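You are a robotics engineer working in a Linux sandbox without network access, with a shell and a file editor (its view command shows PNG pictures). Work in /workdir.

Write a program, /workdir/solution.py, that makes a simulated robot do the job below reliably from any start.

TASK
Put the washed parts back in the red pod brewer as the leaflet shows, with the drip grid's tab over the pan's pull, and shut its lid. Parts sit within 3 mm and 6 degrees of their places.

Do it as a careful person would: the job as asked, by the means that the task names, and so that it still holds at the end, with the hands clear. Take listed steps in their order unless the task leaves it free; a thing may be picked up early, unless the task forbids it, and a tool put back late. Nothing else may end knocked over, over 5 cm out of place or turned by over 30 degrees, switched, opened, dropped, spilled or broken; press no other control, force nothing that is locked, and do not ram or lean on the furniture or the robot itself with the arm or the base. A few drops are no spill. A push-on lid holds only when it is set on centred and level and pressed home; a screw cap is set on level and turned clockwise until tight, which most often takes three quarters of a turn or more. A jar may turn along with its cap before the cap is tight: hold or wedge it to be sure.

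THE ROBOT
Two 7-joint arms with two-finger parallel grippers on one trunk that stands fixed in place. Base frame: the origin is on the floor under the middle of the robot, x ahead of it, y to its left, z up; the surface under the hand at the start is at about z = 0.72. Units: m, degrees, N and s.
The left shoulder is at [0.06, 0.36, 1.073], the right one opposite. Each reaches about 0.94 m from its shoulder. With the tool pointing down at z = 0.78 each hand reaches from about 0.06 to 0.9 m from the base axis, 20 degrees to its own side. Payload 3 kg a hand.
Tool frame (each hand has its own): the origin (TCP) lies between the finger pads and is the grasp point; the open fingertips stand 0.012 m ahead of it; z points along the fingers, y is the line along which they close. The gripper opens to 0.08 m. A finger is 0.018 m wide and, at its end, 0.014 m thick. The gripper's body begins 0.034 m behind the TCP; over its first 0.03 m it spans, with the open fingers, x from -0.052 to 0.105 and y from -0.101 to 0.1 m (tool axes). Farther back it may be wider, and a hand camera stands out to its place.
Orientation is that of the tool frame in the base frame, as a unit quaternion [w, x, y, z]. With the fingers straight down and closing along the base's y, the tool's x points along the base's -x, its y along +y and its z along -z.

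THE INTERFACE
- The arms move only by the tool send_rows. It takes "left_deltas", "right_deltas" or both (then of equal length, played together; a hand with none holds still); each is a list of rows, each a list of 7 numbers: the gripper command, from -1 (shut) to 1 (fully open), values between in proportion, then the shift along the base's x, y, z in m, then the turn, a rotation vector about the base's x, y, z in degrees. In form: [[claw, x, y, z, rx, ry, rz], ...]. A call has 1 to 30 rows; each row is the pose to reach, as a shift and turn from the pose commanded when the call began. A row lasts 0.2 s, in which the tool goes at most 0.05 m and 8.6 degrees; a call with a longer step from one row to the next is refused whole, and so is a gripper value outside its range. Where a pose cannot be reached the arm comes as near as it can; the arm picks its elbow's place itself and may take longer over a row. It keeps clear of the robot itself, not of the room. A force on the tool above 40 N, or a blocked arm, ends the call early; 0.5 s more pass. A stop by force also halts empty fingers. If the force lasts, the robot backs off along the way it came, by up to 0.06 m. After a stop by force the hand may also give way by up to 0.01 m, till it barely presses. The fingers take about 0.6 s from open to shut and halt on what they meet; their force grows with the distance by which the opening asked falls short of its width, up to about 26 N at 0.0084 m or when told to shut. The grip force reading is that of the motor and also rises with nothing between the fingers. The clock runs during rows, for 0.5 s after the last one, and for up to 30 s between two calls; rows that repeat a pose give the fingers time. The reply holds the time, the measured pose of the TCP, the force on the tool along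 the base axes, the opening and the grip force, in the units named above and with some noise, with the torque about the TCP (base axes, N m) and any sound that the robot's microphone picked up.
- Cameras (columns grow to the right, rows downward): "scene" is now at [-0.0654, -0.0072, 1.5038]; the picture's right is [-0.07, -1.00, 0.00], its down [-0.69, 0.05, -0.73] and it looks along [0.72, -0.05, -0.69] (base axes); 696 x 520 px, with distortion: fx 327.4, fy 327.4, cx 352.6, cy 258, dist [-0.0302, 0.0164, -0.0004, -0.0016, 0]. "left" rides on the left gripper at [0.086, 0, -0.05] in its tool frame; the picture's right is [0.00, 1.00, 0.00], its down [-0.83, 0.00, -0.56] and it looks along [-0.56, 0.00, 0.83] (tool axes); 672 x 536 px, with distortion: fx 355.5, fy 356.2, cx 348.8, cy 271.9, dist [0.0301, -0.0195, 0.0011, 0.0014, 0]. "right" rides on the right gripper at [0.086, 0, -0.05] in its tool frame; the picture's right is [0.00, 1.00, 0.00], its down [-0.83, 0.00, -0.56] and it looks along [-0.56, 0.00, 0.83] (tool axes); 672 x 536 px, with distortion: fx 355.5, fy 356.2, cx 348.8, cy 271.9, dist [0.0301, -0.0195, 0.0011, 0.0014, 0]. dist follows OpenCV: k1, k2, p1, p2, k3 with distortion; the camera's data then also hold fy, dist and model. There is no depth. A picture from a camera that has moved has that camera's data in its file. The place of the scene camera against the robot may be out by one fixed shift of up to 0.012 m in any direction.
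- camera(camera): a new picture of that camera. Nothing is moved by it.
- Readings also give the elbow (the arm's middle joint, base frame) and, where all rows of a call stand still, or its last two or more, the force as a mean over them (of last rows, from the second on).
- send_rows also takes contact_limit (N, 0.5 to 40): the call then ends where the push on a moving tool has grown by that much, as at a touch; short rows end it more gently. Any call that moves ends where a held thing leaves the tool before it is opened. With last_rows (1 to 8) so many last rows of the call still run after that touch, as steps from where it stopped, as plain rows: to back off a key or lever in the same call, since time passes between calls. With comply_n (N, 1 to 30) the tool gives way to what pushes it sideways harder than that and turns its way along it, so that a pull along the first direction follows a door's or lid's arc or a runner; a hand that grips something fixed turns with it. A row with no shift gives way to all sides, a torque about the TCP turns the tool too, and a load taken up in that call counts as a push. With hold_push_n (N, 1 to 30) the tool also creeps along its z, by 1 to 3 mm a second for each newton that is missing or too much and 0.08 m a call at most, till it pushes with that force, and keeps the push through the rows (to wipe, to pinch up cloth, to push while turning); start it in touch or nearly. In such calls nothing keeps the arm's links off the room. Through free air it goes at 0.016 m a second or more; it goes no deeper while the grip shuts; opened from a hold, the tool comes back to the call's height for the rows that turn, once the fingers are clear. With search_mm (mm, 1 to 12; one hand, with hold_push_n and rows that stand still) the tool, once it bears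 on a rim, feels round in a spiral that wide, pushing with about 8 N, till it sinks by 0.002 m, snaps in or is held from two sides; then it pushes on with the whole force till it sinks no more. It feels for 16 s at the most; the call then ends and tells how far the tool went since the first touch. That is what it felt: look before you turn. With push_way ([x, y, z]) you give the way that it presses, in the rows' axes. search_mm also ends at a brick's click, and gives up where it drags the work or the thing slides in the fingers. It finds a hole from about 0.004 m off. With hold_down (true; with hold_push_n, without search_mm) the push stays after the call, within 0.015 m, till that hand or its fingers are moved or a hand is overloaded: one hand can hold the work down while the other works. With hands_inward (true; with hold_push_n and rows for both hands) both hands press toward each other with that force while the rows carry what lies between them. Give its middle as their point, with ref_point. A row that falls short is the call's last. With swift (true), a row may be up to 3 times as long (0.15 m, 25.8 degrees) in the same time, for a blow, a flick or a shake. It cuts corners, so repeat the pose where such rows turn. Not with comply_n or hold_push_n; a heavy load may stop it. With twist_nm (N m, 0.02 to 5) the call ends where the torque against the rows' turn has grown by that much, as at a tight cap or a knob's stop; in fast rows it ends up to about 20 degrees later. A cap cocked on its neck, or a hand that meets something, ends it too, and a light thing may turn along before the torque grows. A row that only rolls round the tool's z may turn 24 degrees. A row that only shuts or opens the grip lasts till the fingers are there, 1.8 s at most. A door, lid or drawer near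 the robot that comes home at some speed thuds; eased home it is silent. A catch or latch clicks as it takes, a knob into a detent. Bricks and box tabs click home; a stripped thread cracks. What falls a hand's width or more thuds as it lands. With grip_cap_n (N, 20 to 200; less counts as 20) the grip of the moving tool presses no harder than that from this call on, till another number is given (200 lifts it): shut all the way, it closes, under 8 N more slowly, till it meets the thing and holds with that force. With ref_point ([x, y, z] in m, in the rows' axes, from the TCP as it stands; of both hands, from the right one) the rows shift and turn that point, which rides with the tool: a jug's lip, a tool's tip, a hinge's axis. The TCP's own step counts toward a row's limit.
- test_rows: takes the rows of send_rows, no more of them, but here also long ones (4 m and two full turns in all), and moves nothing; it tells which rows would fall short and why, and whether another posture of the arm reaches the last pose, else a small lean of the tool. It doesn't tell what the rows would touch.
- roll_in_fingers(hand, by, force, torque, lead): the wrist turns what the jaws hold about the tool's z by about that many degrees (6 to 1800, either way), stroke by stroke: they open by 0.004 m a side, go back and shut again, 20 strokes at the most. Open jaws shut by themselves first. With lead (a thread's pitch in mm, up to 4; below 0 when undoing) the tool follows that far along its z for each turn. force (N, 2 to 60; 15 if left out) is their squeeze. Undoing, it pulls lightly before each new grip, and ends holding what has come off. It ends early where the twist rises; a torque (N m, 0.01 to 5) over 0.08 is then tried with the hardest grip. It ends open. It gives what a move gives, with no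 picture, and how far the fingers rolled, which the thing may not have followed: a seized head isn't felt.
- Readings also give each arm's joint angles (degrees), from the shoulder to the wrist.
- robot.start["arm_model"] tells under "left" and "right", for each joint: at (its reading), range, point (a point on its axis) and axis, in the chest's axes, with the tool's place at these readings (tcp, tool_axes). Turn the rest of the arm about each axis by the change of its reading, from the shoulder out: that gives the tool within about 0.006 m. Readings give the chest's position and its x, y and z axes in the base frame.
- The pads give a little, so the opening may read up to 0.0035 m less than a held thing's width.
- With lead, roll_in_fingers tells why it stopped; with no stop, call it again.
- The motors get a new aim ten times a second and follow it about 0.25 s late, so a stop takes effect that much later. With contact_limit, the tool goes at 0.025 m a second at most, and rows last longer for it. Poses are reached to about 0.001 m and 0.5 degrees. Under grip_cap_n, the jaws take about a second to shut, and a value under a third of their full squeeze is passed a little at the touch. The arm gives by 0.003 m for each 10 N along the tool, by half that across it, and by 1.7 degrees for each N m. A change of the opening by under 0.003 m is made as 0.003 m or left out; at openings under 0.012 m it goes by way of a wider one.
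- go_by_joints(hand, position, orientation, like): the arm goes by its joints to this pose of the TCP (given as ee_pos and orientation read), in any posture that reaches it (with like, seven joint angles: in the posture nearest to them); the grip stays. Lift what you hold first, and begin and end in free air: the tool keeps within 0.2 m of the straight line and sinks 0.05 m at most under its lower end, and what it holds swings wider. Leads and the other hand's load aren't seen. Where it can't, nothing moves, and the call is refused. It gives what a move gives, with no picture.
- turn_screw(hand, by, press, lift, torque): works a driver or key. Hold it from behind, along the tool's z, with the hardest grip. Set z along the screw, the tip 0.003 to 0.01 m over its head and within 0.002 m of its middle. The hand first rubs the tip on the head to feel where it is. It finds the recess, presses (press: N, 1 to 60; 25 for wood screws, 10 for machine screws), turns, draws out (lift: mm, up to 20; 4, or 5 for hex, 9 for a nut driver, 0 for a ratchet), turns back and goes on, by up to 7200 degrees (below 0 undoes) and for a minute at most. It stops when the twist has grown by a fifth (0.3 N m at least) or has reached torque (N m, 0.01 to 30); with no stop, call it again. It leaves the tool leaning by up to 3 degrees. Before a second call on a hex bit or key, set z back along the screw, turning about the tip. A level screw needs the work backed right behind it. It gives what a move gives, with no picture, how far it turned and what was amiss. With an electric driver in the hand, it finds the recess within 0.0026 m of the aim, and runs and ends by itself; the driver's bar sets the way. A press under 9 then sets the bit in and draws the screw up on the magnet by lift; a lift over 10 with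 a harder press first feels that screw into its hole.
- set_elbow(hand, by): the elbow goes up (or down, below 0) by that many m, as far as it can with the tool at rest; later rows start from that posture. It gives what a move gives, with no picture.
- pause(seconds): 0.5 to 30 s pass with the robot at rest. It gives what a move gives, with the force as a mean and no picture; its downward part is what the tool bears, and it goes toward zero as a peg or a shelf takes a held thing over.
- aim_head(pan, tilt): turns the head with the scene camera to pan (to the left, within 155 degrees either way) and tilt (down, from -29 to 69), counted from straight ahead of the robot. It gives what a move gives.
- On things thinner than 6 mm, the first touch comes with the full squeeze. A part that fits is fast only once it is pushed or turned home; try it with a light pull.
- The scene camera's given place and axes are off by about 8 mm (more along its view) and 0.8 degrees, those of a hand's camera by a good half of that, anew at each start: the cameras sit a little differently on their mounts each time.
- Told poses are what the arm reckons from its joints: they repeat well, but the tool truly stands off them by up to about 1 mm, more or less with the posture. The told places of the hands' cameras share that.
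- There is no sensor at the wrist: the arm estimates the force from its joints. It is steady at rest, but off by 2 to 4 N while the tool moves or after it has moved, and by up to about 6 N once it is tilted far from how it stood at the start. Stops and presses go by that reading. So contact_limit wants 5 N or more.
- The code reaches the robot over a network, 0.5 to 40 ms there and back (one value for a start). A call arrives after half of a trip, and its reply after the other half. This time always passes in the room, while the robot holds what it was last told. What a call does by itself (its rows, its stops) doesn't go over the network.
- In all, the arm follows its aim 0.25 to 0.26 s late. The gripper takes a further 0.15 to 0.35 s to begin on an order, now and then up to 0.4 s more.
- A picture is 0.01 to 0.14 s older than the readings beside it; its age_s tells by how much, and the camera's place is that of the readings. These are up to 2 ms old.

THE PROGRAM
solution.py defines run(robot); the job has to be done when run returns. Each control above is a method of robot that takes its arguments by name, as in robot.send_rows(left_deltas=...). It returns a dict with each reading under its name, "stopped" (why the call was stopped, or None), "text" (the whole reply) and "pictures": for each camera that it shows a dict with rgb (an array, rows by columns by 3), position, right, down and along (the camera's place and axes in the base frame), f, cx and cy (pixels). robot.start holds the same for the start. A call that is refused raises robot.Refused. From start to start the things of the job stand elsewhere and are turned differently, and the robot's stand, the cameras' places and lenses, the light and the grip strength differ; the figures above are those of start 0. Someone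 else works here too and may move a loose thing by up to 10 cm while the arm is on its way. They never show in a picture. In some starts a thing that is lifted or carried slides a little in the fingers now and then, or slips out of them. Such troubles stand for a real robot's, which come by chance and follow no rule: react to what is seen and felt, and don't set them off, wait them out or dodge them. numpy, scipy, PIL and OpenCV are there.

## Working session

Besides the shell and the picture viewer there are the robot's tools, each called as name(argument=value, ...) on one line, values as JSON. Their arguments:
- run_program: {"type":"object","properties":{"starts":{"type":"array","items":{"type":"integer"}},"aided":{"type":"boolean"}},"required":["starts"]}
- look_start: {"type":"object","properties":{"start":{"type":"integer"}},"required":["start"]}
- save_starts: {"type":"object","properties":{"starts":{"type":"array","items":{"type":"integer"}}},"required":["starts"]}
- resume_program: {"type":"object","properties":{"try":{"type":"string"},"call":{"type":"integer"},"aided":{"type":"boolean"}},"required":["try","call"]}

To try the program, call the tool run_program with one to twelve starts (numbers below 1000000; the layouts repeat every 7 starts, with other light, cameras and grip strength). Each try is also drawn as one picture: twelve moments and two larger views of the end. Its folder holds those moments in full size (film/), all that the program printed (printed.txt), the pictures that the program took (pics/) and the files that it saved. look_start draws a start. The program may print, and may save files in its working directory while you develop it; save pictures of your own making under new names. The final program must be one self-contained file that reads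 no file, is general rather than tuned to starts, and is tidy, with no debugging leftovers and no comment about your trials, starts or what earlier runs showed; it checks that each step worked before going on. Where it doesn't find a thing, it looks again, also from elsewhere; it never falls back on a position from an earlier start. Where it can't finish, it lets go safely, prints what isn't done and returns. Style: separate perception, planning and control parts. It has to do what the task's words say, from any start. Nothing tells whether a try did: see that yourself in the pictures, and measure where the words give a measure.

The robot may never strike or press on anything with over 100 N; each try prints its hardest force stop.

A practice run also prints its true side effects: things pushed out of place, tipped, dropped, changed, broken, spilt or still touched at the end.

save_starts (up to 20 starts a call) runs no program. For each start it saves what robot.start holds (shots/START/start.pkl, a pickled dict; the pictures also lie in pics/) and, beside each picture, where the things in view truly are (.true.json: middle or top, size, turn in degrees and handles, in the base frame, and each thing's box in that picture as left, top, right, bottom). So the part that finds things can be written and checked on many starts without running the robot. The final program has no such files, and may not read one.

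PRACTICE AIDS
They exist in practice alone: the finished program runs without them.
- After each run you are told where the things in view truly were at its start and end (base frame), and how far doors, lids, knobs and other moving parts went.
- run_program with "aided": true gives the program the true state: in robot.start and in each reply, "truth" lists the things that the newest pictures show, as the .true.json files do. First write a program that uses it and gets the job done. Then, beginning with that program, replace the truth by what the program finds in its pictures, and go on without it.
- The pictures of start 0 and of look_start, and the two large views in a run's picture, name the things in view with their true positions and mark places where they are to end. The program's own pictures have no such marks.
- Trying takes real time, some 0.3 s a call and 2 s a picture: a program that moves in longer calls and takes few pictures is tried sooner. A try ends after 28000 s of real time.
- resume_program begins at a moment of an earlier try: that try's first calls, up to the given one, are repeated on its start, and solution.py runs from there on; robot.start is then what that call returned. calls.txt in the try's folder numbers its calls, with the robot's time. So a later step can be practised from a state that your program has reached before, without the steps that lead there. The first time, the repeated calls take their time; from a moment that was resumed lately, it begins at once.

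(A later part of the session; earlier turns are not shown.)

```bash
cd /workdir && wc -l src/*.py && cat src/a_geometry.py src/b_shapes.py src/c_parts.py
```

```text
   89 src/a_geometry.py
  136 src/b_shapes.py
  113 src/c_parts.py
  161 src/d_vision.py
  246 src/e_locate.py
  307 src/f_plan.py
   95 src/g_control.py
  318 src/h_job.py
 1465 total
"""Reassembles the red pod brewer: pan, grid, tank, filter, cover, pod holder, then the lid.

Perception fits solid models of the parts to the edges in the hand cameras' pictures, planning
picks grips and collision-free ways, and control moves the arms under force limits. Every part is
measured in the fingers before it goes in, and measured again in its place after it is let go.
Units are metres, degrees and newtons; a pose is a 4 x 4 matrix.
"""
import itertools

import cv2
import numpy as np
from scipy.spatial.transform import Rotation

# ======================================================================================
# Geometry
# ======================================================================================

UP = np.array([0.0, 0.0, 1.0])


def pose(position=(0, 0, 0), rotation=None):
    result = np.eye(4)
    result[:3, 3] = position
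    if rotation is not None:
        result[:3, :3] = rotation
    return result


def shift(x=0.0, y=0.0, z=0.0):
    return pose((x, y, z))


def turn(axis, degrees):
    return pose(rotation=Rotation.from_euler(axis, degrees, degrees=True).as_matrix())


def flat(x, y, z, yaw):
    return shift(x, y, z) @ turn("z", yaw)


def inverse(frame):
    back = frame[:3, :3].T
    return pose(-back @ frame[:3, 3], back)


def apply(frame, points):
    return np.asarray(points) @ frame[:3, :3].T + frame[:3, 3]


def from_twist(vector):
    """The pose for a shift and a rotation vector (radians)."""
    return pose(vector[:3], Rotation.from_rotvec(vector[3:]).as_matrix())


def to_twist(frame):
    return np.r_[frame[:3, 3], Rotation.from_matrix(frame[:3, :3]).as_rotvec()]


def yaw_of(frame):
    return float(np.degrees(np.arctan2(frame[1, 0], frame[0, 0])))


def tilt_of(frame):
    return float(np.degrees(np.arccos(np.clip(frame[2, 2], -1, 1))))


def gap_between(a, b):
    """Distance and angle between two poses."""
    twist = to_twist(inverse(a) @ b)
    return float(np.linalg.norm(twist[:3])), float(np.degrees(np.linalg.norm(twist[3:])))


def wrap(angle, period=360.0):
    return (angle + period / 2) % period - period / 2


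def unit(vectors):
    return vectors / np.maximum(np.linalg.norm(vectors, axis=-1, keepdims=True), 1e-12)


def dot(a, b):
    return np.einsum("...i,...i->...", a, b)


def spread(metres, degrees):
    """Standard deviations of a twist, each given as one number or one for each axis."""
    return np.r_[np.broadcast_to(metres, 3), np.radians(np.broadcast_to(degrees, 3))]


# ======================================================================================
# Perception: models of the things
# ======================================================================================

COLOURS = {
    "table": (0.76, 0.76, 0.73), "black": (0.16, 0.16, 0.16), "red": (0.50, 0.13, 0.12),
    "blue": (0.14, 0.24, 0.56), "steel": (0.55, 0.56, 0.55), "cream": (0.72, 0.71, 0.65),
    "shade": (0.35, 0.35, 0.33), "glass": (0.30, 0.47, 0.54), "robot": (np.nan,) * 3,
}
GLASS_SHEEN = 0.22


class Shape:
    """Boxes and upright cylinders, with sample points along the edges that can be seen.

    An outline sample lies on the axis of a rounded edge between two faces and counts where the
    edge is a silhouette. A mark is a border between two colours on a surface.
    """

    def __init__(self, spacing=0.004):
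        self.spacing = spacing
        self.solids = []
        self._parts = []

    def _add(self, point, tangent, first, second, radius=0.0, side=0.0, mark=None):
        colours = [COLOURS[name] for name in mark] if mark else [0, 0]
        columns = [np.broadcast_to(v, point.shape) for v in (point, tangent, first, second, *colours)]
        self._parts.append(np.column_stack(columns + [np.full((len(point), 2), (radius, side))]))

    def _along(self, start, end):
        start, end = np.asarray(start, float), np.asarray(end, float)
        count = max(1, round(np.linalg.norm(end - start) / self.spacing))
        steps = (np.arange(count) + 0.5) / count
        return start + steps[:, None] * (end - start), unit(end - start)

    def _around(self, radius):
        count = round(2 * np.pi * radius / self.spacing)
        angles = 2 * np.pi * np.arange(count) / count
        radial = np.column_stack([np.cos(angles), np.sin(angles), 0 * angles])
        return radial, np.cross(UP, radial)

    def box_edges(self, x, y, z, bevel, top_bevel=None):
        corners, axes = np.sort([x, y, z]).T, np.eye(3)
        for axis, i, j in itertools.product(range(3), (0, 1), (0, 1)):
            a, b = (axis + 1) % 3, (axis + 2) % 3
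            first, second = (2 * i - 1) * axes[a], (2 * j - 1) * axes[b]
            radius = top_bevel if top_bevel is not None and (first + second)[2] > 0 else bevel
            ends = corners + [[bevel], [-bevel]] * axes[axis]
            ends[:, a], ends[:, b] = corners[i, a], corners[j, b]
            self._add(*self._along(*(ends - radius * (first + second))), first, second, radius)
        return self

    def box(self, x, y, z, colour, bevel=0.0, outline=True):
        self.solids.append((False, *np.sort([x, y, z]).T, colour))
        return self.box_edges(x, y, z, bevel) if outline else self

    def walls(self, x, y, z, thickness, colour, outline=True):
        for sign, wall_x, wall_y in zip((1, -1), x, y):
            self.box((wall_x, wall_x + sign * thickness), y, z, colour, outline=outline)
            self.box(x, (wall_y, wall_y + sign * thickness), z, colour, outline=outline)
        return self

    def cylinder(self, radius, z, colour, bevel=0.0):
        self.solids.append((True, np.array([-radius, -radius, z[0]]), np.array([radius, radius, z[1]]), colour))
        radial, tangent = self._around(radius)
        for sign, height in zip((-1, 1), z):
            centre = (radius - bevel) * radial + (height - sign * bevel) * UP
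            self._add(centre, tangent, radial, sign * UP, bevel)
            self._add(*self._along((z[0] + bevel) * UP, (z[1] - bevel) * UP), 0, 0, radius, sign)
        return self

    def line_mark(self, start, end, across, before, beyond):
        """On a top face: the colour changes from `before` to `beyond` in the direction `across`."""
        self._add(*self._along(start, end), across, UP, mark=(before, beyond))
        return self

    def ring_mark(self, centre, radius, inside, outside):
        radial, tangent = self._around(radius)
        self._add(centre + radius * radial, tangent, radial, UP, mark=(inside, outside))
        return self

    def done(self):
        table = np.vstack(self._parts) if self._parts else np.zeros((0, 20))
        self.point, self.tangent, self.first, self.second, self.inner, self.outer = np.split(table[:, :18], 6, axis=1)
        self.radius, self.side = table[:, 18], table[:, 19]
        self.is_mark = self.inner.any(axis=1)
        self.is_round, self.low, self.high = (np.array([s[i] for s in self.solids]) for i in range(3))
        self.colours = np.array([COLOURS[s[3]] for s in self.solids])
        self.is_glass = self.solids[0][3] == "glass"
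        self.bounds = np.array([self.low.min(axis=0), self.high.max(axis=0)])
        inside = np.abs(self.point[:, 2] - self.bounds[:, 2].mean()) + self.radius < np.ptp(self.bounds[:, 2]) / 2
        hull = ~self.is_mark & ((self.side == 0) | ((self.side > 0) & inside))
        self.balls = self.point[hull], self.radius[hull]
        return self

    def hit(self, eye, rays):
        """Distance along each ray to the first solid that it meets, and that solid's colour."""
        with np.errstate(divide="ignore", invalid="ignore"):
            ends = (np.stack([self.low, self.high]) - eye)[:, None] / rays[None, :, None]
        near, far = ends.min(axis=0).max(axis=2), ends.max(axis=0).min(axis=2)
        if self.is_round.any():
            a, b = dot(rays[:, :2], rays[:, :2])[:, None] + 1e-12, (rays[:, :2] @ eye[:2])[:, None]
            root = b * b - a * (eye[:2] @ eye[:2] - self.high[:, 0] ** 2)
            half = np.sqrt(np.maximum(root, 0))
            near = np.where(self.is_round, np.maximum(near, (-b - half) / a), near)
            far = np.where(self.is_round, np.minimum(far, (-b + half) / a), far)
        near = np.where((near < far) & (near > 0), near, np.inf)
        return near.min(axis=1), self.colours[near.argmin(axis=1)]

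    def distance(self, points):
        """Distance from each point to the nearest solid."""
        beyond = np.abs(points[:, None] - (self.low + self.high) / 2) - (self.high - self.low) / 2
        beyond = np.maximum(beyond, 0)
        across = np.hypot(beyond[..., 0], beyond[..., 1])
        radial = np.maximum(np.hypot(points[:, 0], points[:, 1])[:, None] - self.high[:, 0], 0)
        return np.hypot(np.where(self.is_round, radial, across), beyond[..., 2]).min(axis=1)


def both(half):
    return -half, half


class Body:
    """A shape at a pose in the base frame."""

    def __init__(self, shape, frame):
        self.shape, self.frame = shape, frame

    def distance(self, points):
        return self.shape.distance(apply(inverse(self.frame), points))

    def lowest(self):
        points, radius = self.shape.balls
        return float(np.min(apply(self.frame, points)[:, 2] - radius))


# Each thing's frame has its origin under its middle, x toward the brewer's back, y to its left.

def brewer_shape():
    shape = Shape(0.005)
    shape.box(both(0.1047), both(0.0557), (0, 0.012), "black", 0.0035)                # base
    shape.box((0.0011, 0.1017), both(0.0497), (0.003, 0.1997), "red", 0.0075)         # column
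    shape.box((-0.0768, 0.006), both(0.0449), (0.1482, 0.1997), "red")                # head
    shape.box((-0.0729, 0.002), both(0.0403), (0.141, 0.1482), "black")
    shape.ring_mark((-0.0351, 0, 0.1997), 0.0258, "black", "red")                     # well
    for sign in (1, -1):
        shape.box((-0.0926, 0.001), (sign * 0.049, sign * 0.0534), (0.012, 0.0217), "black", 0.001)    # rail
        shape.box((0.0094, 0.0244), (sign * 0.0334, sign * 0.0408), (0.1997, 0.2258), "red", 0.002)    # hinge
    shape.box((-0.0187, 0.0988), (-0.1277, -0.05), (0, 0.012), "black", 0.0035)       # tank seat
    return shape.walls((-0.0152, 0.0952), (-0.1242, -0.0633), (0.012, 0.0252), 0.0022, "black").done()


def lid_shape():
    """In the hinge's frame, shut."""
    shape = Shape().box((-0.0943, -0.0148), both(0.0451), (-0.0193, 0.0052), "black", 0.0025)
    shape.box((-0.016, -0.0036), both(0.0451), (-0.001, 0.0052), "black", outline=False)
    return shape.box((-0.1162, -0.0943), both(0.0218), (-0.0021, 0.0045), "steel", 0.002).done()


def pan_shape():
    shape = Shape().walls(both(0.0546), both(0.0472), (0, 0.0254), 0.0023, "black")
    shape.box(both(0.0546), both(0.0472), (0, 0.002), "black", outline=False)
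    return shape.box((-0.0796, -0.0526), both(0.0154), (0.0079, 0.0236), "black", 0.003).done()


def grid_shape():
    shape = Shape().box(both(0.0514), both(0.0437), (0, 0.0028), "steel")
    shape.box((-0.0505, -0.0455), both(0.016), (0.0028, 0.0195), "steel", 0.001)
    for y, (sign, x) in itertools.product(np.linspace(-0.035, 0.035, 8), ((-1, -0.040), (1, 0.045))):
        side = y + sign * 0.0017
        shape.line_mark((-0.040, side, 0.0028), (0.045, side, 0.0028), (0, sign, 0), "shade", "steel")
        shape.line_mark((x, y - 0.0017, 0.0028), (x, y + 0.0017, 0.0028), (sign, 0, 0), "shade", "steel")
    return shape.done()


def tank_shape():
    x, y, z = both(0.0519), both(0.0268), (0, 0.1602)
    shape = Shape().box_edges(x, y, z, 0.004, 0.0015).walls(x, y, z, 0.003, "glass", outline=False)
    return shape.box(x, y, (0, 0.004), "glass", outline=False).done()


def filter_shape():
    shape = Shape(0.002).cylinder(0.0161, (0, 0.012), "cream", 0.002).cylinder(0.0161, (0.012, 0.0268), "black")
    shape.cylinder(0.0161, (0.0268, 0.0472), "cream", 0.006).cylinder(0.0049, (0.0472, 0.1253), "blue")
    return shape.cylinder(0.010, (0.1253, 0.1461), "blue", 0.002).done()


def cover_shape():
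    shape = Shape().box(both(0.0527), both(0.0278), (0.007, 0.0123), "black", 0.0025)
    shape.box(both(0.047), both(0.021), (0, 0.007), "black")
    return shape.box(both(0.0237), both(0.0055), (0.009, 0.027), "black", 0.002).done()


def holder_shape():
    shape = Shape(0.002).cylinder(0.0254, (0, 0.0641), "cream", 0.0006)
    return shape.ring_mark((0, 0, 0.0641), 0.0213, "shade", "cream").done()


def tones(colours, table=COLOURS["table"]):
    """How much brighter and how much bluer than the table colours are, as logarithms."""
    relative = np.log(colours + 0.06) - np.log(np.float32(table) + 0.06)
    return relative @ np.float32((0.3, 0.5, 0.2)), relative[..., 2] - relative[..., 0]


# Shades in which one kind of thing stands out; a step of 1 is a clear edge.

def by_darkness(bright, blue):
    return np.clip(bright, -1.4, 0) / 0.5


def by_blackness(bright, blue):
    return np.clip(bright - 2 * np.minimum(blue + 0.2, 0), -1.3, -0.3) / 0.5


def by_greyness(bright, blue):
    return np.clip(bright, -1.0, 0.4) / 0.14


def by_tint(bright, blue):
    return np.clip(blue, 0.02, 0.25) / 0.07


def by_blueness(bright, blue):
    return np.clip(blue, 0.2, 1.0) / 0.4 + np.clip(bright, -1.0, -0.3) / -0.6


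class Kind:
    """A kind of thing. It looks the same after a turn of `period` degrees (0: after any turn)."""

    def __init__(self, name, shape, period, shade):
        self.name, self.shape, self.period, self.shade = name, shape, period, shade
        self.middle = shape.bounds.mean(axis=0)


BREWER = Kind("brewer", brewer_shape(), 360, by_darkness)
LID = Kind("lid", lid_shape(), 360, by_blackness)
PAN = Kind("drip pan", pan_shape(), 360, by_blackness)
GRID = Kind("drip grid", grid_shape(), 360, by_greyness)
TANK = Kind("water tank", tank_shape(), 180, by_tint)
FILTER = Kind("water filter", filter_shape(), 0, by_blueness)
COVER = Kind("tank cover", cover_shape(), 180, by_blackness)
HOLDER = Kind("pod holder", holder_shape(), 0, by_greyness)

HINGE = shift(0.017, 0, 0.219)
LID_OPEN = 105.0
TABLE_HEIGHT = 0.72
TABLE_AREA = ((0.52, 1.0), (-0.6, 0.52))
```

```bash
cd /workdir && cat src/d_vision.py src/e_locate.py
```

```text
# ======================================================================================
# Perception: pictures and edges
# ======================================================================================

MOUNT = pose((0.086, 0, -0.05), np.array([[0, 1, 0], [-0.8264, 0, -0.5631], [-0.5631, 0, 0.8264]]).T)


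def finger_shape(gap):
    """What the fingers hide from their own camera, in the tool frame."""
    shape = Shape()
    for sign in (1, -1):
        inner = gap / 2 - 0.002
        shape.box(both(0.012), (sign * inner, sign * (inner + 0.020)), (-0.015, 0.014), "robot", outline=False)
        shape.box(both(0.014), (sign * inner, sign * (inner + 0.034)), (-0.040, -0.004), "robot", outline=False)
    return shape.done()


class Calibration:
    """A hand camera's pose relative to its told pose, and the pixels by which bright bleeds into dark."""

    def __init__(self):
        self.error, self.bleed = np.eye(4), 0.3


class View:
    """A picture from a hand camera."""

    def __init__(self, picture, gap, calibration):
        self.rgb = picture["rgb"].astype(np.float32) / 255
        axes = np.column_stack([picture["right"], picture["down"], picture["along"]])
        self.told = pose(picture["position"], Rotation.from_matrix(axes).as_matrix())
        self.tool = self.told @ inverse(MOUNT)
        self.calibration = calibration
        self.focal = np.array([picture["f"], picture.get("fy", picture["f"])])
        self.centre = np.array([picture["cx"], picture["cy"]])
        self.lens = np.asarray(picture.get("dist", np.zeros(5)), float)
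        self.fingers = Body(finger_shape(gap), self.tool)

    @property
    def camera(self):
        return self.told @ self.calibration.error

    def pixels(self, local):
        """Projects points that are given in the camera's frame."""
        k1, k2, p1, p2, k3 = self.lens
        depth = np.maximum(local[..., 2], 1e-3)
        x, y = np.clip(local[..., 0] / depth, -1.3, 1.3), np.clip(local[..., 1] / depth, -1.3, 1.3)
        r2 = x * x + y * y
        gain = 1 + r2 * (k1 + r2 * (k2 + r2 * k3)) + 2 * (p1 * y + p2 * x)
        return np.stack([x * gain + p2 * r2, y * gain + p1 * r2], axis=-1) * self.focal + self.centre

    def project(self, points):
        return self.pixels(apply(inverse(self.camera), points))

    def shows(self, pixels, margin=6):
        return ((pixels >= margin) & (pixels < np.array(self.rgb.shape[1::-1]) - margin)).all(axis=-1)

    def sample(self, pixels):
        grid = pixels.astype(np.float32)
        return cv2.remap(self.rgb, grid[..., 0], grid[..., 1], cv2.INTER_LINEAR, borderMode=cv2.BORDER_REPLICATE)

    def table_colour(self):
        points = [(x, y, TABLE_HEIGHT) for x in np.arange(*TABLE_AREA[0], 0.01) for y in np.arange(*TABLE_AREA[1], 0.01)]
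        pixels = self.project(np.array(points))
        pixels = pixels[self.shows(pixels)]
        colours = self.sample(pixels[None])[0] if len(pixels) > 20 else self.rgb[::16, ::16].reshape(-1, 3)
        low, high = np.percentile(colours.min(axis=1), (55, 90))
        return np.median(colours[(colours.min(axis=1) >= low) & (colours.min(axis=1) <= high)], axis=0)


def trace(eye, targets, bodies):
    """Depth and colour of what is seen toward each target, and the depth of glass on the way."""
    rays = unit(targets - eye)
    depth, glass = np.full((2, len(rays)), np.inf)
    colour = np.tile(COLOURS["table"], (len(rays), 1))
    for body in bodies:
        reach, tone = body.shape.hit(apply(inverse(body.frame), eye), rays @ body.frame[:3, :3])
        if body.shape.is_glass:
            glass = np.minimum(glass, reach)
        else:
            colour[reach < depth] = tone[reach < depth]
            depth = np.minimum(depth, reach)
    colour[glass < depth] = colour[glass < depth] * COLOURS["glass"] + GLASS_SHEEN
    return depth, colour, glass


class Edges:
    """The edge samples of a body that a view should show, with the colour step across each."""

    def __init__(self, view, body, others=(), stride=1):
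        shape, camera = body.shape, view.camera
        eye = apply(inverse(body.frame), camera[:3, 3])
        index = np.arange(0, len(shape.point), stride)
        point, tangent, first, second = (a[index] for a in (shape.point, shape.tangent, shape.first, shape.second))
        radius, side, is_mark = shape.radius[index, None], shape.side[index], shape.is_mark[index]
        sight = eye - point
        sight_across = sight - dot(sight, tangent)[:, None] * tangent
        lateral = unit(np.cross(tangent, sight_across))
        lateral *= np.where(side != 0, side, np.sign(dot(lateral, first + second * ~is_mark[:, None])))[:, None]
        sine = np.minimum(radius / np.linalg.norm(sight_across, axis=1, keepdims=True), 1)
        normal = sine * unit(sight_across) + np.sqrt(1 - sine ** 2) * lateral
        on_outline = (dot(normal, first) >= 0) & (dot(normal, second) >= 0)
        keep = np.where(is_mark, dot(unit(sight), second) > 0.2, on_outline)
        surface = point + radius * normal
        keep &= view.shows(view.project(apply(body.frame, surface)))
        corner = np.where(side[:, None] != 0, surface, point + radius * (first + second))
        index, surface, corner, lateral, tangent, is_mark = (
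            a[keep] for a in (index, surface, corner, lateral, tangent, is_mark))

        distance = np.linalg.norm(corner - eye, axis=1)
        probes = np.vstack([corner - 0.0004 * lateral, corner + 0.0004 * lateral, corner + 0.0018 * lateral])
        depth, colour, glass = trace(camera[:3, 3], apply(body.frame, probes), [body, view.fingers, *others])
        colour = colour.reshape(3, -1, 3)
        cover = (depth if shape.is_glass else np.minimum(depth, glass)).reshape(3, -1)
        inner, outer = np.where(is_mark[:, None], [shape.inner[index], shape.outer[index]], colour[:2])
        keep = (cover[:2] > distance - 0.004).all(axis=0) & ~np.isnan(colour).any(axis=(0, 2))
        keep &= is_mark | (np.abs(colour[2] - colour[1]).max(axis=1) < 0.1)
        keep &= np.linalg.norm(outer - inner, axis=1) > 0.15

        self.view = view
        self.inner, self.outer, self.cue = inner[keep], outer[keep], (outer - inner)[keep]
        self.polarity = np.sign(self.cue.sum(axis=1)) * ~is_mark[keep]
        self.points = apply(body.frame, surface[keep])
        self.pixel = view.project(self.points)
        self.along = unit(view.project(self.points + 1e-3 * tangent[keep] @ body.frame[:3, :3].T) - self.pixel)
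        outward = view.project(self.points + 1e-3 * lateral[keep] @ body.frame[:3, :3].T) - self.pixel
        self.normal = self.along[:, ::-1] * (1, -1)
        self.normal *= np.sign(dot(self.normal, outward))[:, None]

    def __len__(self):
        return len(self.points)

    def search(self, reach):
        """Finds each edge in the picture, within `reach` pixels of where it is expected."""
        self.offset, self.found = np.zeros(len(self)), np.zeros(len(self), bool)
        if not len(self):
            return self
        steps = np.arange(-reach - 3, reach + 3.01, 0.5)
        line = self.pixel[:, None] + steps[:, None] * self.normal[:, None]
        colours = sum(self.view.sample(line + s * self.along[:, None]) for s in (-2, -1, 0, 1, 2)) / 5
        signal = dot(colours, (self.cue / dot(self.cue, self.cue)[:, None])[:, None])
        kernel = np.arange(-5, 6) * np.exp(-np.arange(-5, 6) ** 2 / 8)
        slope = cv2.filter2D(signal, -1, kernel[None] / kernel[6:].sum())[:, 5:-5]
        steps = steps[6:-6]
        left, middle, right = slope[:, :-2], slope[:, 1:-1], slope[:, 2:]
        merit = np.where((middle >= left) & (middle > right), np.minimum(middle, 0.6), 0)
        pick = np.arange(len(self)), (merit * np.exp(-(steps / reach) ** 2)).argmax(axis=1)
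        bend = np.minimum(left[pick] - 2 * middle[pick] + right[pick], -1e-9)
        self.found = merit[pick] > 0.15
        self.offset = steps[pick[1]] + 0.25 * (left[pick] - right[pick]) / bend
        self.offset += self.view.calibration.bleed * self.polarity
        return self

    def gradient(self):
        """How far each sample moves across its edge, in pixels for each metre of a base-frame shift."""
        camera = self.view.camera
        local = apply(inverse(camera), self.points)
        across = self.normal * self.view.focal / local[:, 2:]
        return np.column_stack([across, -dot(across, local[:, :2]) / local[:, 2]]) @ camera[:3, :3].T


# ======================================================================================
# Perception: finding and fitting poses
# ======================================================================================

CERTAIN = 0.7       # the support from which a thing counts as found

# How far a guessed pose may be out, along and about each axis.
ON_TABLE = spread((0.02, 0.02, 0.0005), (0.1, 0.1, 20))
IN_PLACE = spread((0.0006, 0.0006, 0.0001), (0.05, 0.05, 0.5))
IN_FINGERS = spread((0.005, 0.0004, 0.005), (0.5, 10, 0.7))
AS_GRIPPED = spread((0.001, 0.0003, 0.0005), (0.15, 0.3, 0.5))
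ANYHOW = spread(0.004, 3)
STEADY = spread(0.0007, 0.12)


class Unknown:
    """A body whose pose is to be fitted, and how far it may shift along and turn about an anchor's axes."""

    def __init__(self, body, sigma, anchor=None):
        self.body, self.sigma = body, sigma
        self.anchor = body.frame.copy() if anchor is None else anchor
        self.mounted = inverse(self.anchor) @ body.frame
        self.twist = np.zeros(6)

    def advance(self, step):
        self.twist += step
        self.body.frame = self.anchor @ from_twist(self.twist) @ self.mounted


def twist_columns(edges, gradient, frame):
    return np.hstack([gradient @ frame[:3, :3], np.cross(edges.points - frame[:3, 3], gradient) @ frame[:3, :3]])


def fit(views, unknowns, scenery, reaches=(5, 3, 2.5), calibration=None):
    """Moves the unknown bodies, and corrects `calibration` if given, till model and picture edges meet."""
    bodies = [u.body for u in unknowns] + list(scenery)
    for reach in reaches:
        sigma, value = [u.sigma for u in unknowns], [u.twist for u in unknowns]
        if calibration is not None:
            sigma += [spread(0.005, 0.5), [0.15]]
            value += [to_twist(calibration.error), [calibration.bleed - 0.3]]
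        weight, value = np.concatenate(sigma) ** -2.0, np.concatenate(value)
        rows, offsets = [], []
        for view, (k, unknown) in itertools.product(views, enumerate(unknowns)):
            edges = Edges(view, unknown.body, [b for b in bodies if b is not unknown.body]).search(reach)
            gradient, row = edges.gradient(), np.zeros((len(edges), len(value)))
            row[:, 6 * k:6 * k + 6] = twist_columns(edges, gradient, unknown.anchor @ shift(*unknown.twist[:3]))
            if calibration is not None:
                row[:, -7:-1], row[:, -1] = -twist_columns(edges, gradient, view.camera), -edges.polarity
            rows.append(row[edges.found])
            offsets.append(edges.offset[edges.found])
        rows, offsets, step = np.vstack(rows), np.concatenate(offsets), np.zeros(len(value))
        for scale in np.geomspace(reach / 2, max(reach / 8, 0.4), 6):
            weighted = rows.T / (1 + ((offsets - rows @ step) / scale) ** 2)
            step = np.linalg.solve(weighted @ rows + np.diag(weight), weighted @ offsets - weight * value)
        for k, unknown in enumerate(unknowns):
            unknown.advance(step[6 * k:6 * k + 6])
        if calibration is not None:
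            calibration.error = calibration.error @ from_twist(step[-7:-1])
            calibration.bleed += step[-1]


def agreement(views, body, scenery):
    """How many of the body's edge samples the pictures bear out, and how many they should."""
    searched = [Edges(view, body, scenery).search(2.5) for view in views]
    return sum(np.sum(e.found & (np.abs(e.offset) < 1.0)) for e in searched), sum(len(e) for e in searched)


def support(views, body, scenery):
    agreeing, expected = agreement(views, body, scenery)
    return float(agreeing / max(expected, 0.08 * len(body.shape.point)))


class Matcher:
    """Scores many poses of a thing at once, by edges of the right slant within `slack` pixels."""

    BINS = 16

    def __init__(self, view, kind, slack):
        self.view, self.kind = view, kind
        image = cv2.GaussianBlur(kind.shade(*tones(cv2.GaussianBlur(view.rgb, (0, 0), 0.7), view.table_colour())), (0, 0), 0.8)
        dx, dy = (cv2.Sobel(image, cv2.CV_32F, *order) / 2.5 for order in ((1, 0), (0, 1)))
        strength = np.clip(np.hypot(dx, dy) * 1.5 - 0.5, 0, 1)
        slant = np.arctan2(dy, dx)
        disc = cv2.getStructuringElement(cv2.MORPH_ELLIPSE, (2 * slack + 1, 2 * slack + 1))
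        layers = []
        for angle in 2 * np.pi * np.arange(self.BINS) / self.BINS:
            layer = strength * (np.cos(slant - angle) > 0.92)
            layers.append(cv2.GaussianBlur(cv2.dilate(layer.astype(np.float32), disc), (0, 0), slack / 2))
        self.layers = np.pad(np.array(layers), ((0, 0), (1, 1), (1, 1)))

    def best(self, frame, shifts, scenery=(), stride=1):
        """The score and pose of the best among the given base-frame shifts of `frame`."""
        edges = Edges(self.view, Body(self.kind.shape, frame), scenery, stride)
        rise = self.kind.shade(*tones(edges.outer)) - self.kind.shade(*tones(edges.inner))
        used = np.abs(rise) > 0.7
        normal = edges.normal[used] * np.sign(rise[used, None])
        bins = np.round(np.arctan2(normal[:, 1], normal[:, 0]) * self.BINS / (2 * np.pi)).astype(int) % self.BINS
        camera = self.view.camera
        local = apply(inverse(camera), edges.points[used]) + (shifts @ camera[:3, :3])[:, None]
        pixel = np.clip(self.view.pixels(local.astype(np.float32)) + 1.5, 0, np.array(self.layers.shape[:0:-1]) - 1)
        scores = self.layers[bins, pixel[..., 1].astype(int), pixel[..., 0].astype(int)].sum(axis=1)
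        scores /= max(used.sum(), 0.06 * len(self.kind.shape.point) / stride) + 3
        return float(scores.max()), pose(shifts[scores.argmax()]) @ frame


def lattice(extent, step, first=(1, 0, 0), second=(0, 1, 0)):
    ticks = np.arange(-extent, extent + 1e-9, step)
    return (ticks[:, None, None] * np.array(first) + ticks[:, None] * np.array(second)).reshape(-1, 3)


def leading(scored, count, apart):
    """The best poses that lie at least `apart` or 25 degrees from each other."""
    chosen = []
    for _, frame in sorted(scored, key=lambda entry: -entry[0]):
        if all(d > apart or a > 25 for d, a in (gap_between(frame, other) for other in chosen)):
            chosen.append(frame)
        if len(chosen) == count:
            break
    return chosen


def fitted(views, kind, frame, sigma, scenery, anchor=None, reaches=(6, 4, 3, 2.5)):
    """The support and pose of one thing, fitted from a guess."""
    body = Body(kind.shape, frame)
    fit(views, [Unknown(body, sigma, anchor)], scenery, reaches)
    return support(views, body, scenery), body.frame


def best_of(results):
    return max(results, key=lambda result: result[0], default=(0.0, None))


def overlaps(kind, frame, scenery):
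    points = apply(frame, kind.middle + 0.8 * (kind.shape.point[::4] - kind.middle))
    return any(np.mean(b.distance(points) == 0) > 0.03 for b in scenery)


def refine_on_table(view, kind, guesses, scenery, extent=0.012):
    """The support and pose of the best fit near any of the guesses."""
    matcher, results = Matcher(view, kind, 2), []
    for guess in guesses:
        anchor = pose(guess[:3, 3])
        turns = np.arange(-9, 10, 3) if kind.period else [0]
        scored = [matcher.best(anchor @ turn("z", a) @ inverse(anchor) @ guess, lattice(extent, 0.002), scenery)
                  for a in turns]
        results += [fitted([view], kind, f, ON_TABLE, scenery, pose(f[:3, 3])) for f in leading(scored, 2, 0.005)]
    return best_of((quality * min(1.0, share_in_sight(view, Body(kind.shape, frame), scenery) / 0.6), frame)
                   for quality, frame in results if not overlaps(kind, frame, scenery))


def find_on_table(view, kind, height, scenery, area):
    """Searches the part of the table in `area` (x and y limits) for an upright thing."""
    matcher, cell = Matcher(view, kind, 4), 0.08
    stride = len(kind.shape.point) // 350 + 1
    yaws = np.arange(-kind.period / 2, kind.period / 2, 12) if kind.period else [0]
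    scored = []
    for x, y in itertools.product(*(np.arange(low + cell / 2, high + cell / 2, cell) for low, high in area)):
        if view.shows(view.project(np.array([x, y, height])), -20):
            scored += [matcher.best(flat(x, y, height, yaw), lattice(cell / 2, 0.008), (), stride) for yaw in yaws]
    scored = [entry for entry in sorted(scored, key=lambda entry: -entry[0])[:80]
              if not overlaps(kind, entry[1], scenery)]
    return refine_on_table(view, kind, leading(scored, 5, 0.02), scenery)


def find_in_fingers(view, kind, tool, hold, scenery):
    """The support and pose of a part that has slid or turned between the pads."""
    matcher = Matcher(view, kind, 2)
    shifts = lattice(0.012, 0.001, tool[:3, 0], tool[:3, 2])
    scored = [matcher.best(tool @ turn("y", a) @ hold, shifts, scenery) for a in np.arange(-30, 30.1, 1.5)]
    guesses = [tool @ hold] + leading(scored, 3, 0.003)
    return best_of(fitted([view], kind, frame, IN_FINGERS, scenery, tool) for frame in guesses)


def share_in_sight(view, body, scenery):
    """Roughly how much of a body is within the picture and not hidden."""
    points = apply(body.frame, body.shape.point[::6])
    eye = view.camera[:3, 3]
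    depth, _, glass = trace(eye, points, [view.fingers, *(b for b in scenery if b is not body)])
    free = np.minimum(depth, glass) > np.linalg.norm(points - eye, axis=1)
    return float(np.mean(free & view.shows(view.project(points))))


class Scene:
    """What is known of the table and the things on it."""

    def __init__(self):
        self.table = TABLE_HEIGHT
        self.brewer = None          # its pose
        self.lid = LID_OPEN         # its angle
        self.loose = {}             # the poses of parts that lie about
        self.seated = {}            # the poses of parts in the brewer, in the brewer's frame

    def frame(self, kind):
        if kind is BREWER:
            return self.brewer
        if kind is LID:
            return self.brewer @ HINGE @ turn("y", self.lid)
        return self.brewer @ self.seated[kind] if kind in self.seated else self.loose[kind]

    def bodies(self, *without):
        kinds = [BREWER, LID, *self.seated, *self.loose] if self.brewer is not None else []
        return [Body(kind.shape, self.frame(kind)) for kind in kinds if kind not in without]

    def place(self, step, offset=(0, 0, 0)):
        return self.frame(step.parent) @ shift(*offset) @ step.place

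    def brewer_in(self, view, others=()):
        """The brewer's pose as this view has it, with its arm's own small errors; None if not seen."""
        quality, frame = fitted([view], BREWER, self.brewer, STEADY, [*self.bodies(BREWER), *others], None, (4, 2.5))
        print('(brewer', round(quality, 2), np.round(to_twist(inverse(self.brewer) @ frame)[:3] * 1e3, 1), end=') ')
        return frame if quality > 0.5 else None

    def tie_brewer_to(self, view, others=()):
        seen = self.brewer_in(view, others)
        self.brewer = self.brewer if seen is None else seen

    def tie_to_brewer(self, view, others=()):
        seen = self.brewer_in(view, others)
        if seen is not None:
            view.told = self.brewer @ inverse(seen) @ view.told
        return seen is not None

    def spot(self, view, kind, area):
        """Looks for a loose part within `area`; returns whether it is there."""
        quality, frame = find_on_table(view, kind, self.table, self.bodies(kind), area)
        if quality > CERTAIN:
            self.loose[kind] = frame
        return quality > CERTAIN

    def follow(self, view, kind):
        """Measures a loose part afresh, also if it has been moved; returns whether it was found."""
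        quality, frame = refine_on_table(view, kind, [self.loose[kind]], self.bodies(kind))
        if quality > CERTAIN:
            self.loose[kind] = frame
            return True
        return self.spot(view, kind, [(c - 0.12, c + 0.12) for c in self.loose[kind][:2, 3]])

    def review(self, view, *without):
        """Follows those loose parts that the view should show and does not."""
        for kind in [k for k in self.loose if k not in without]:
            agreeing, expected = agreement([view], Body(kind.shape, self.loose[kind]), self.bodies(kind))
            if expected > 50 and agreeing < 0.25 * expected:
                self.follow(view, kind)
```

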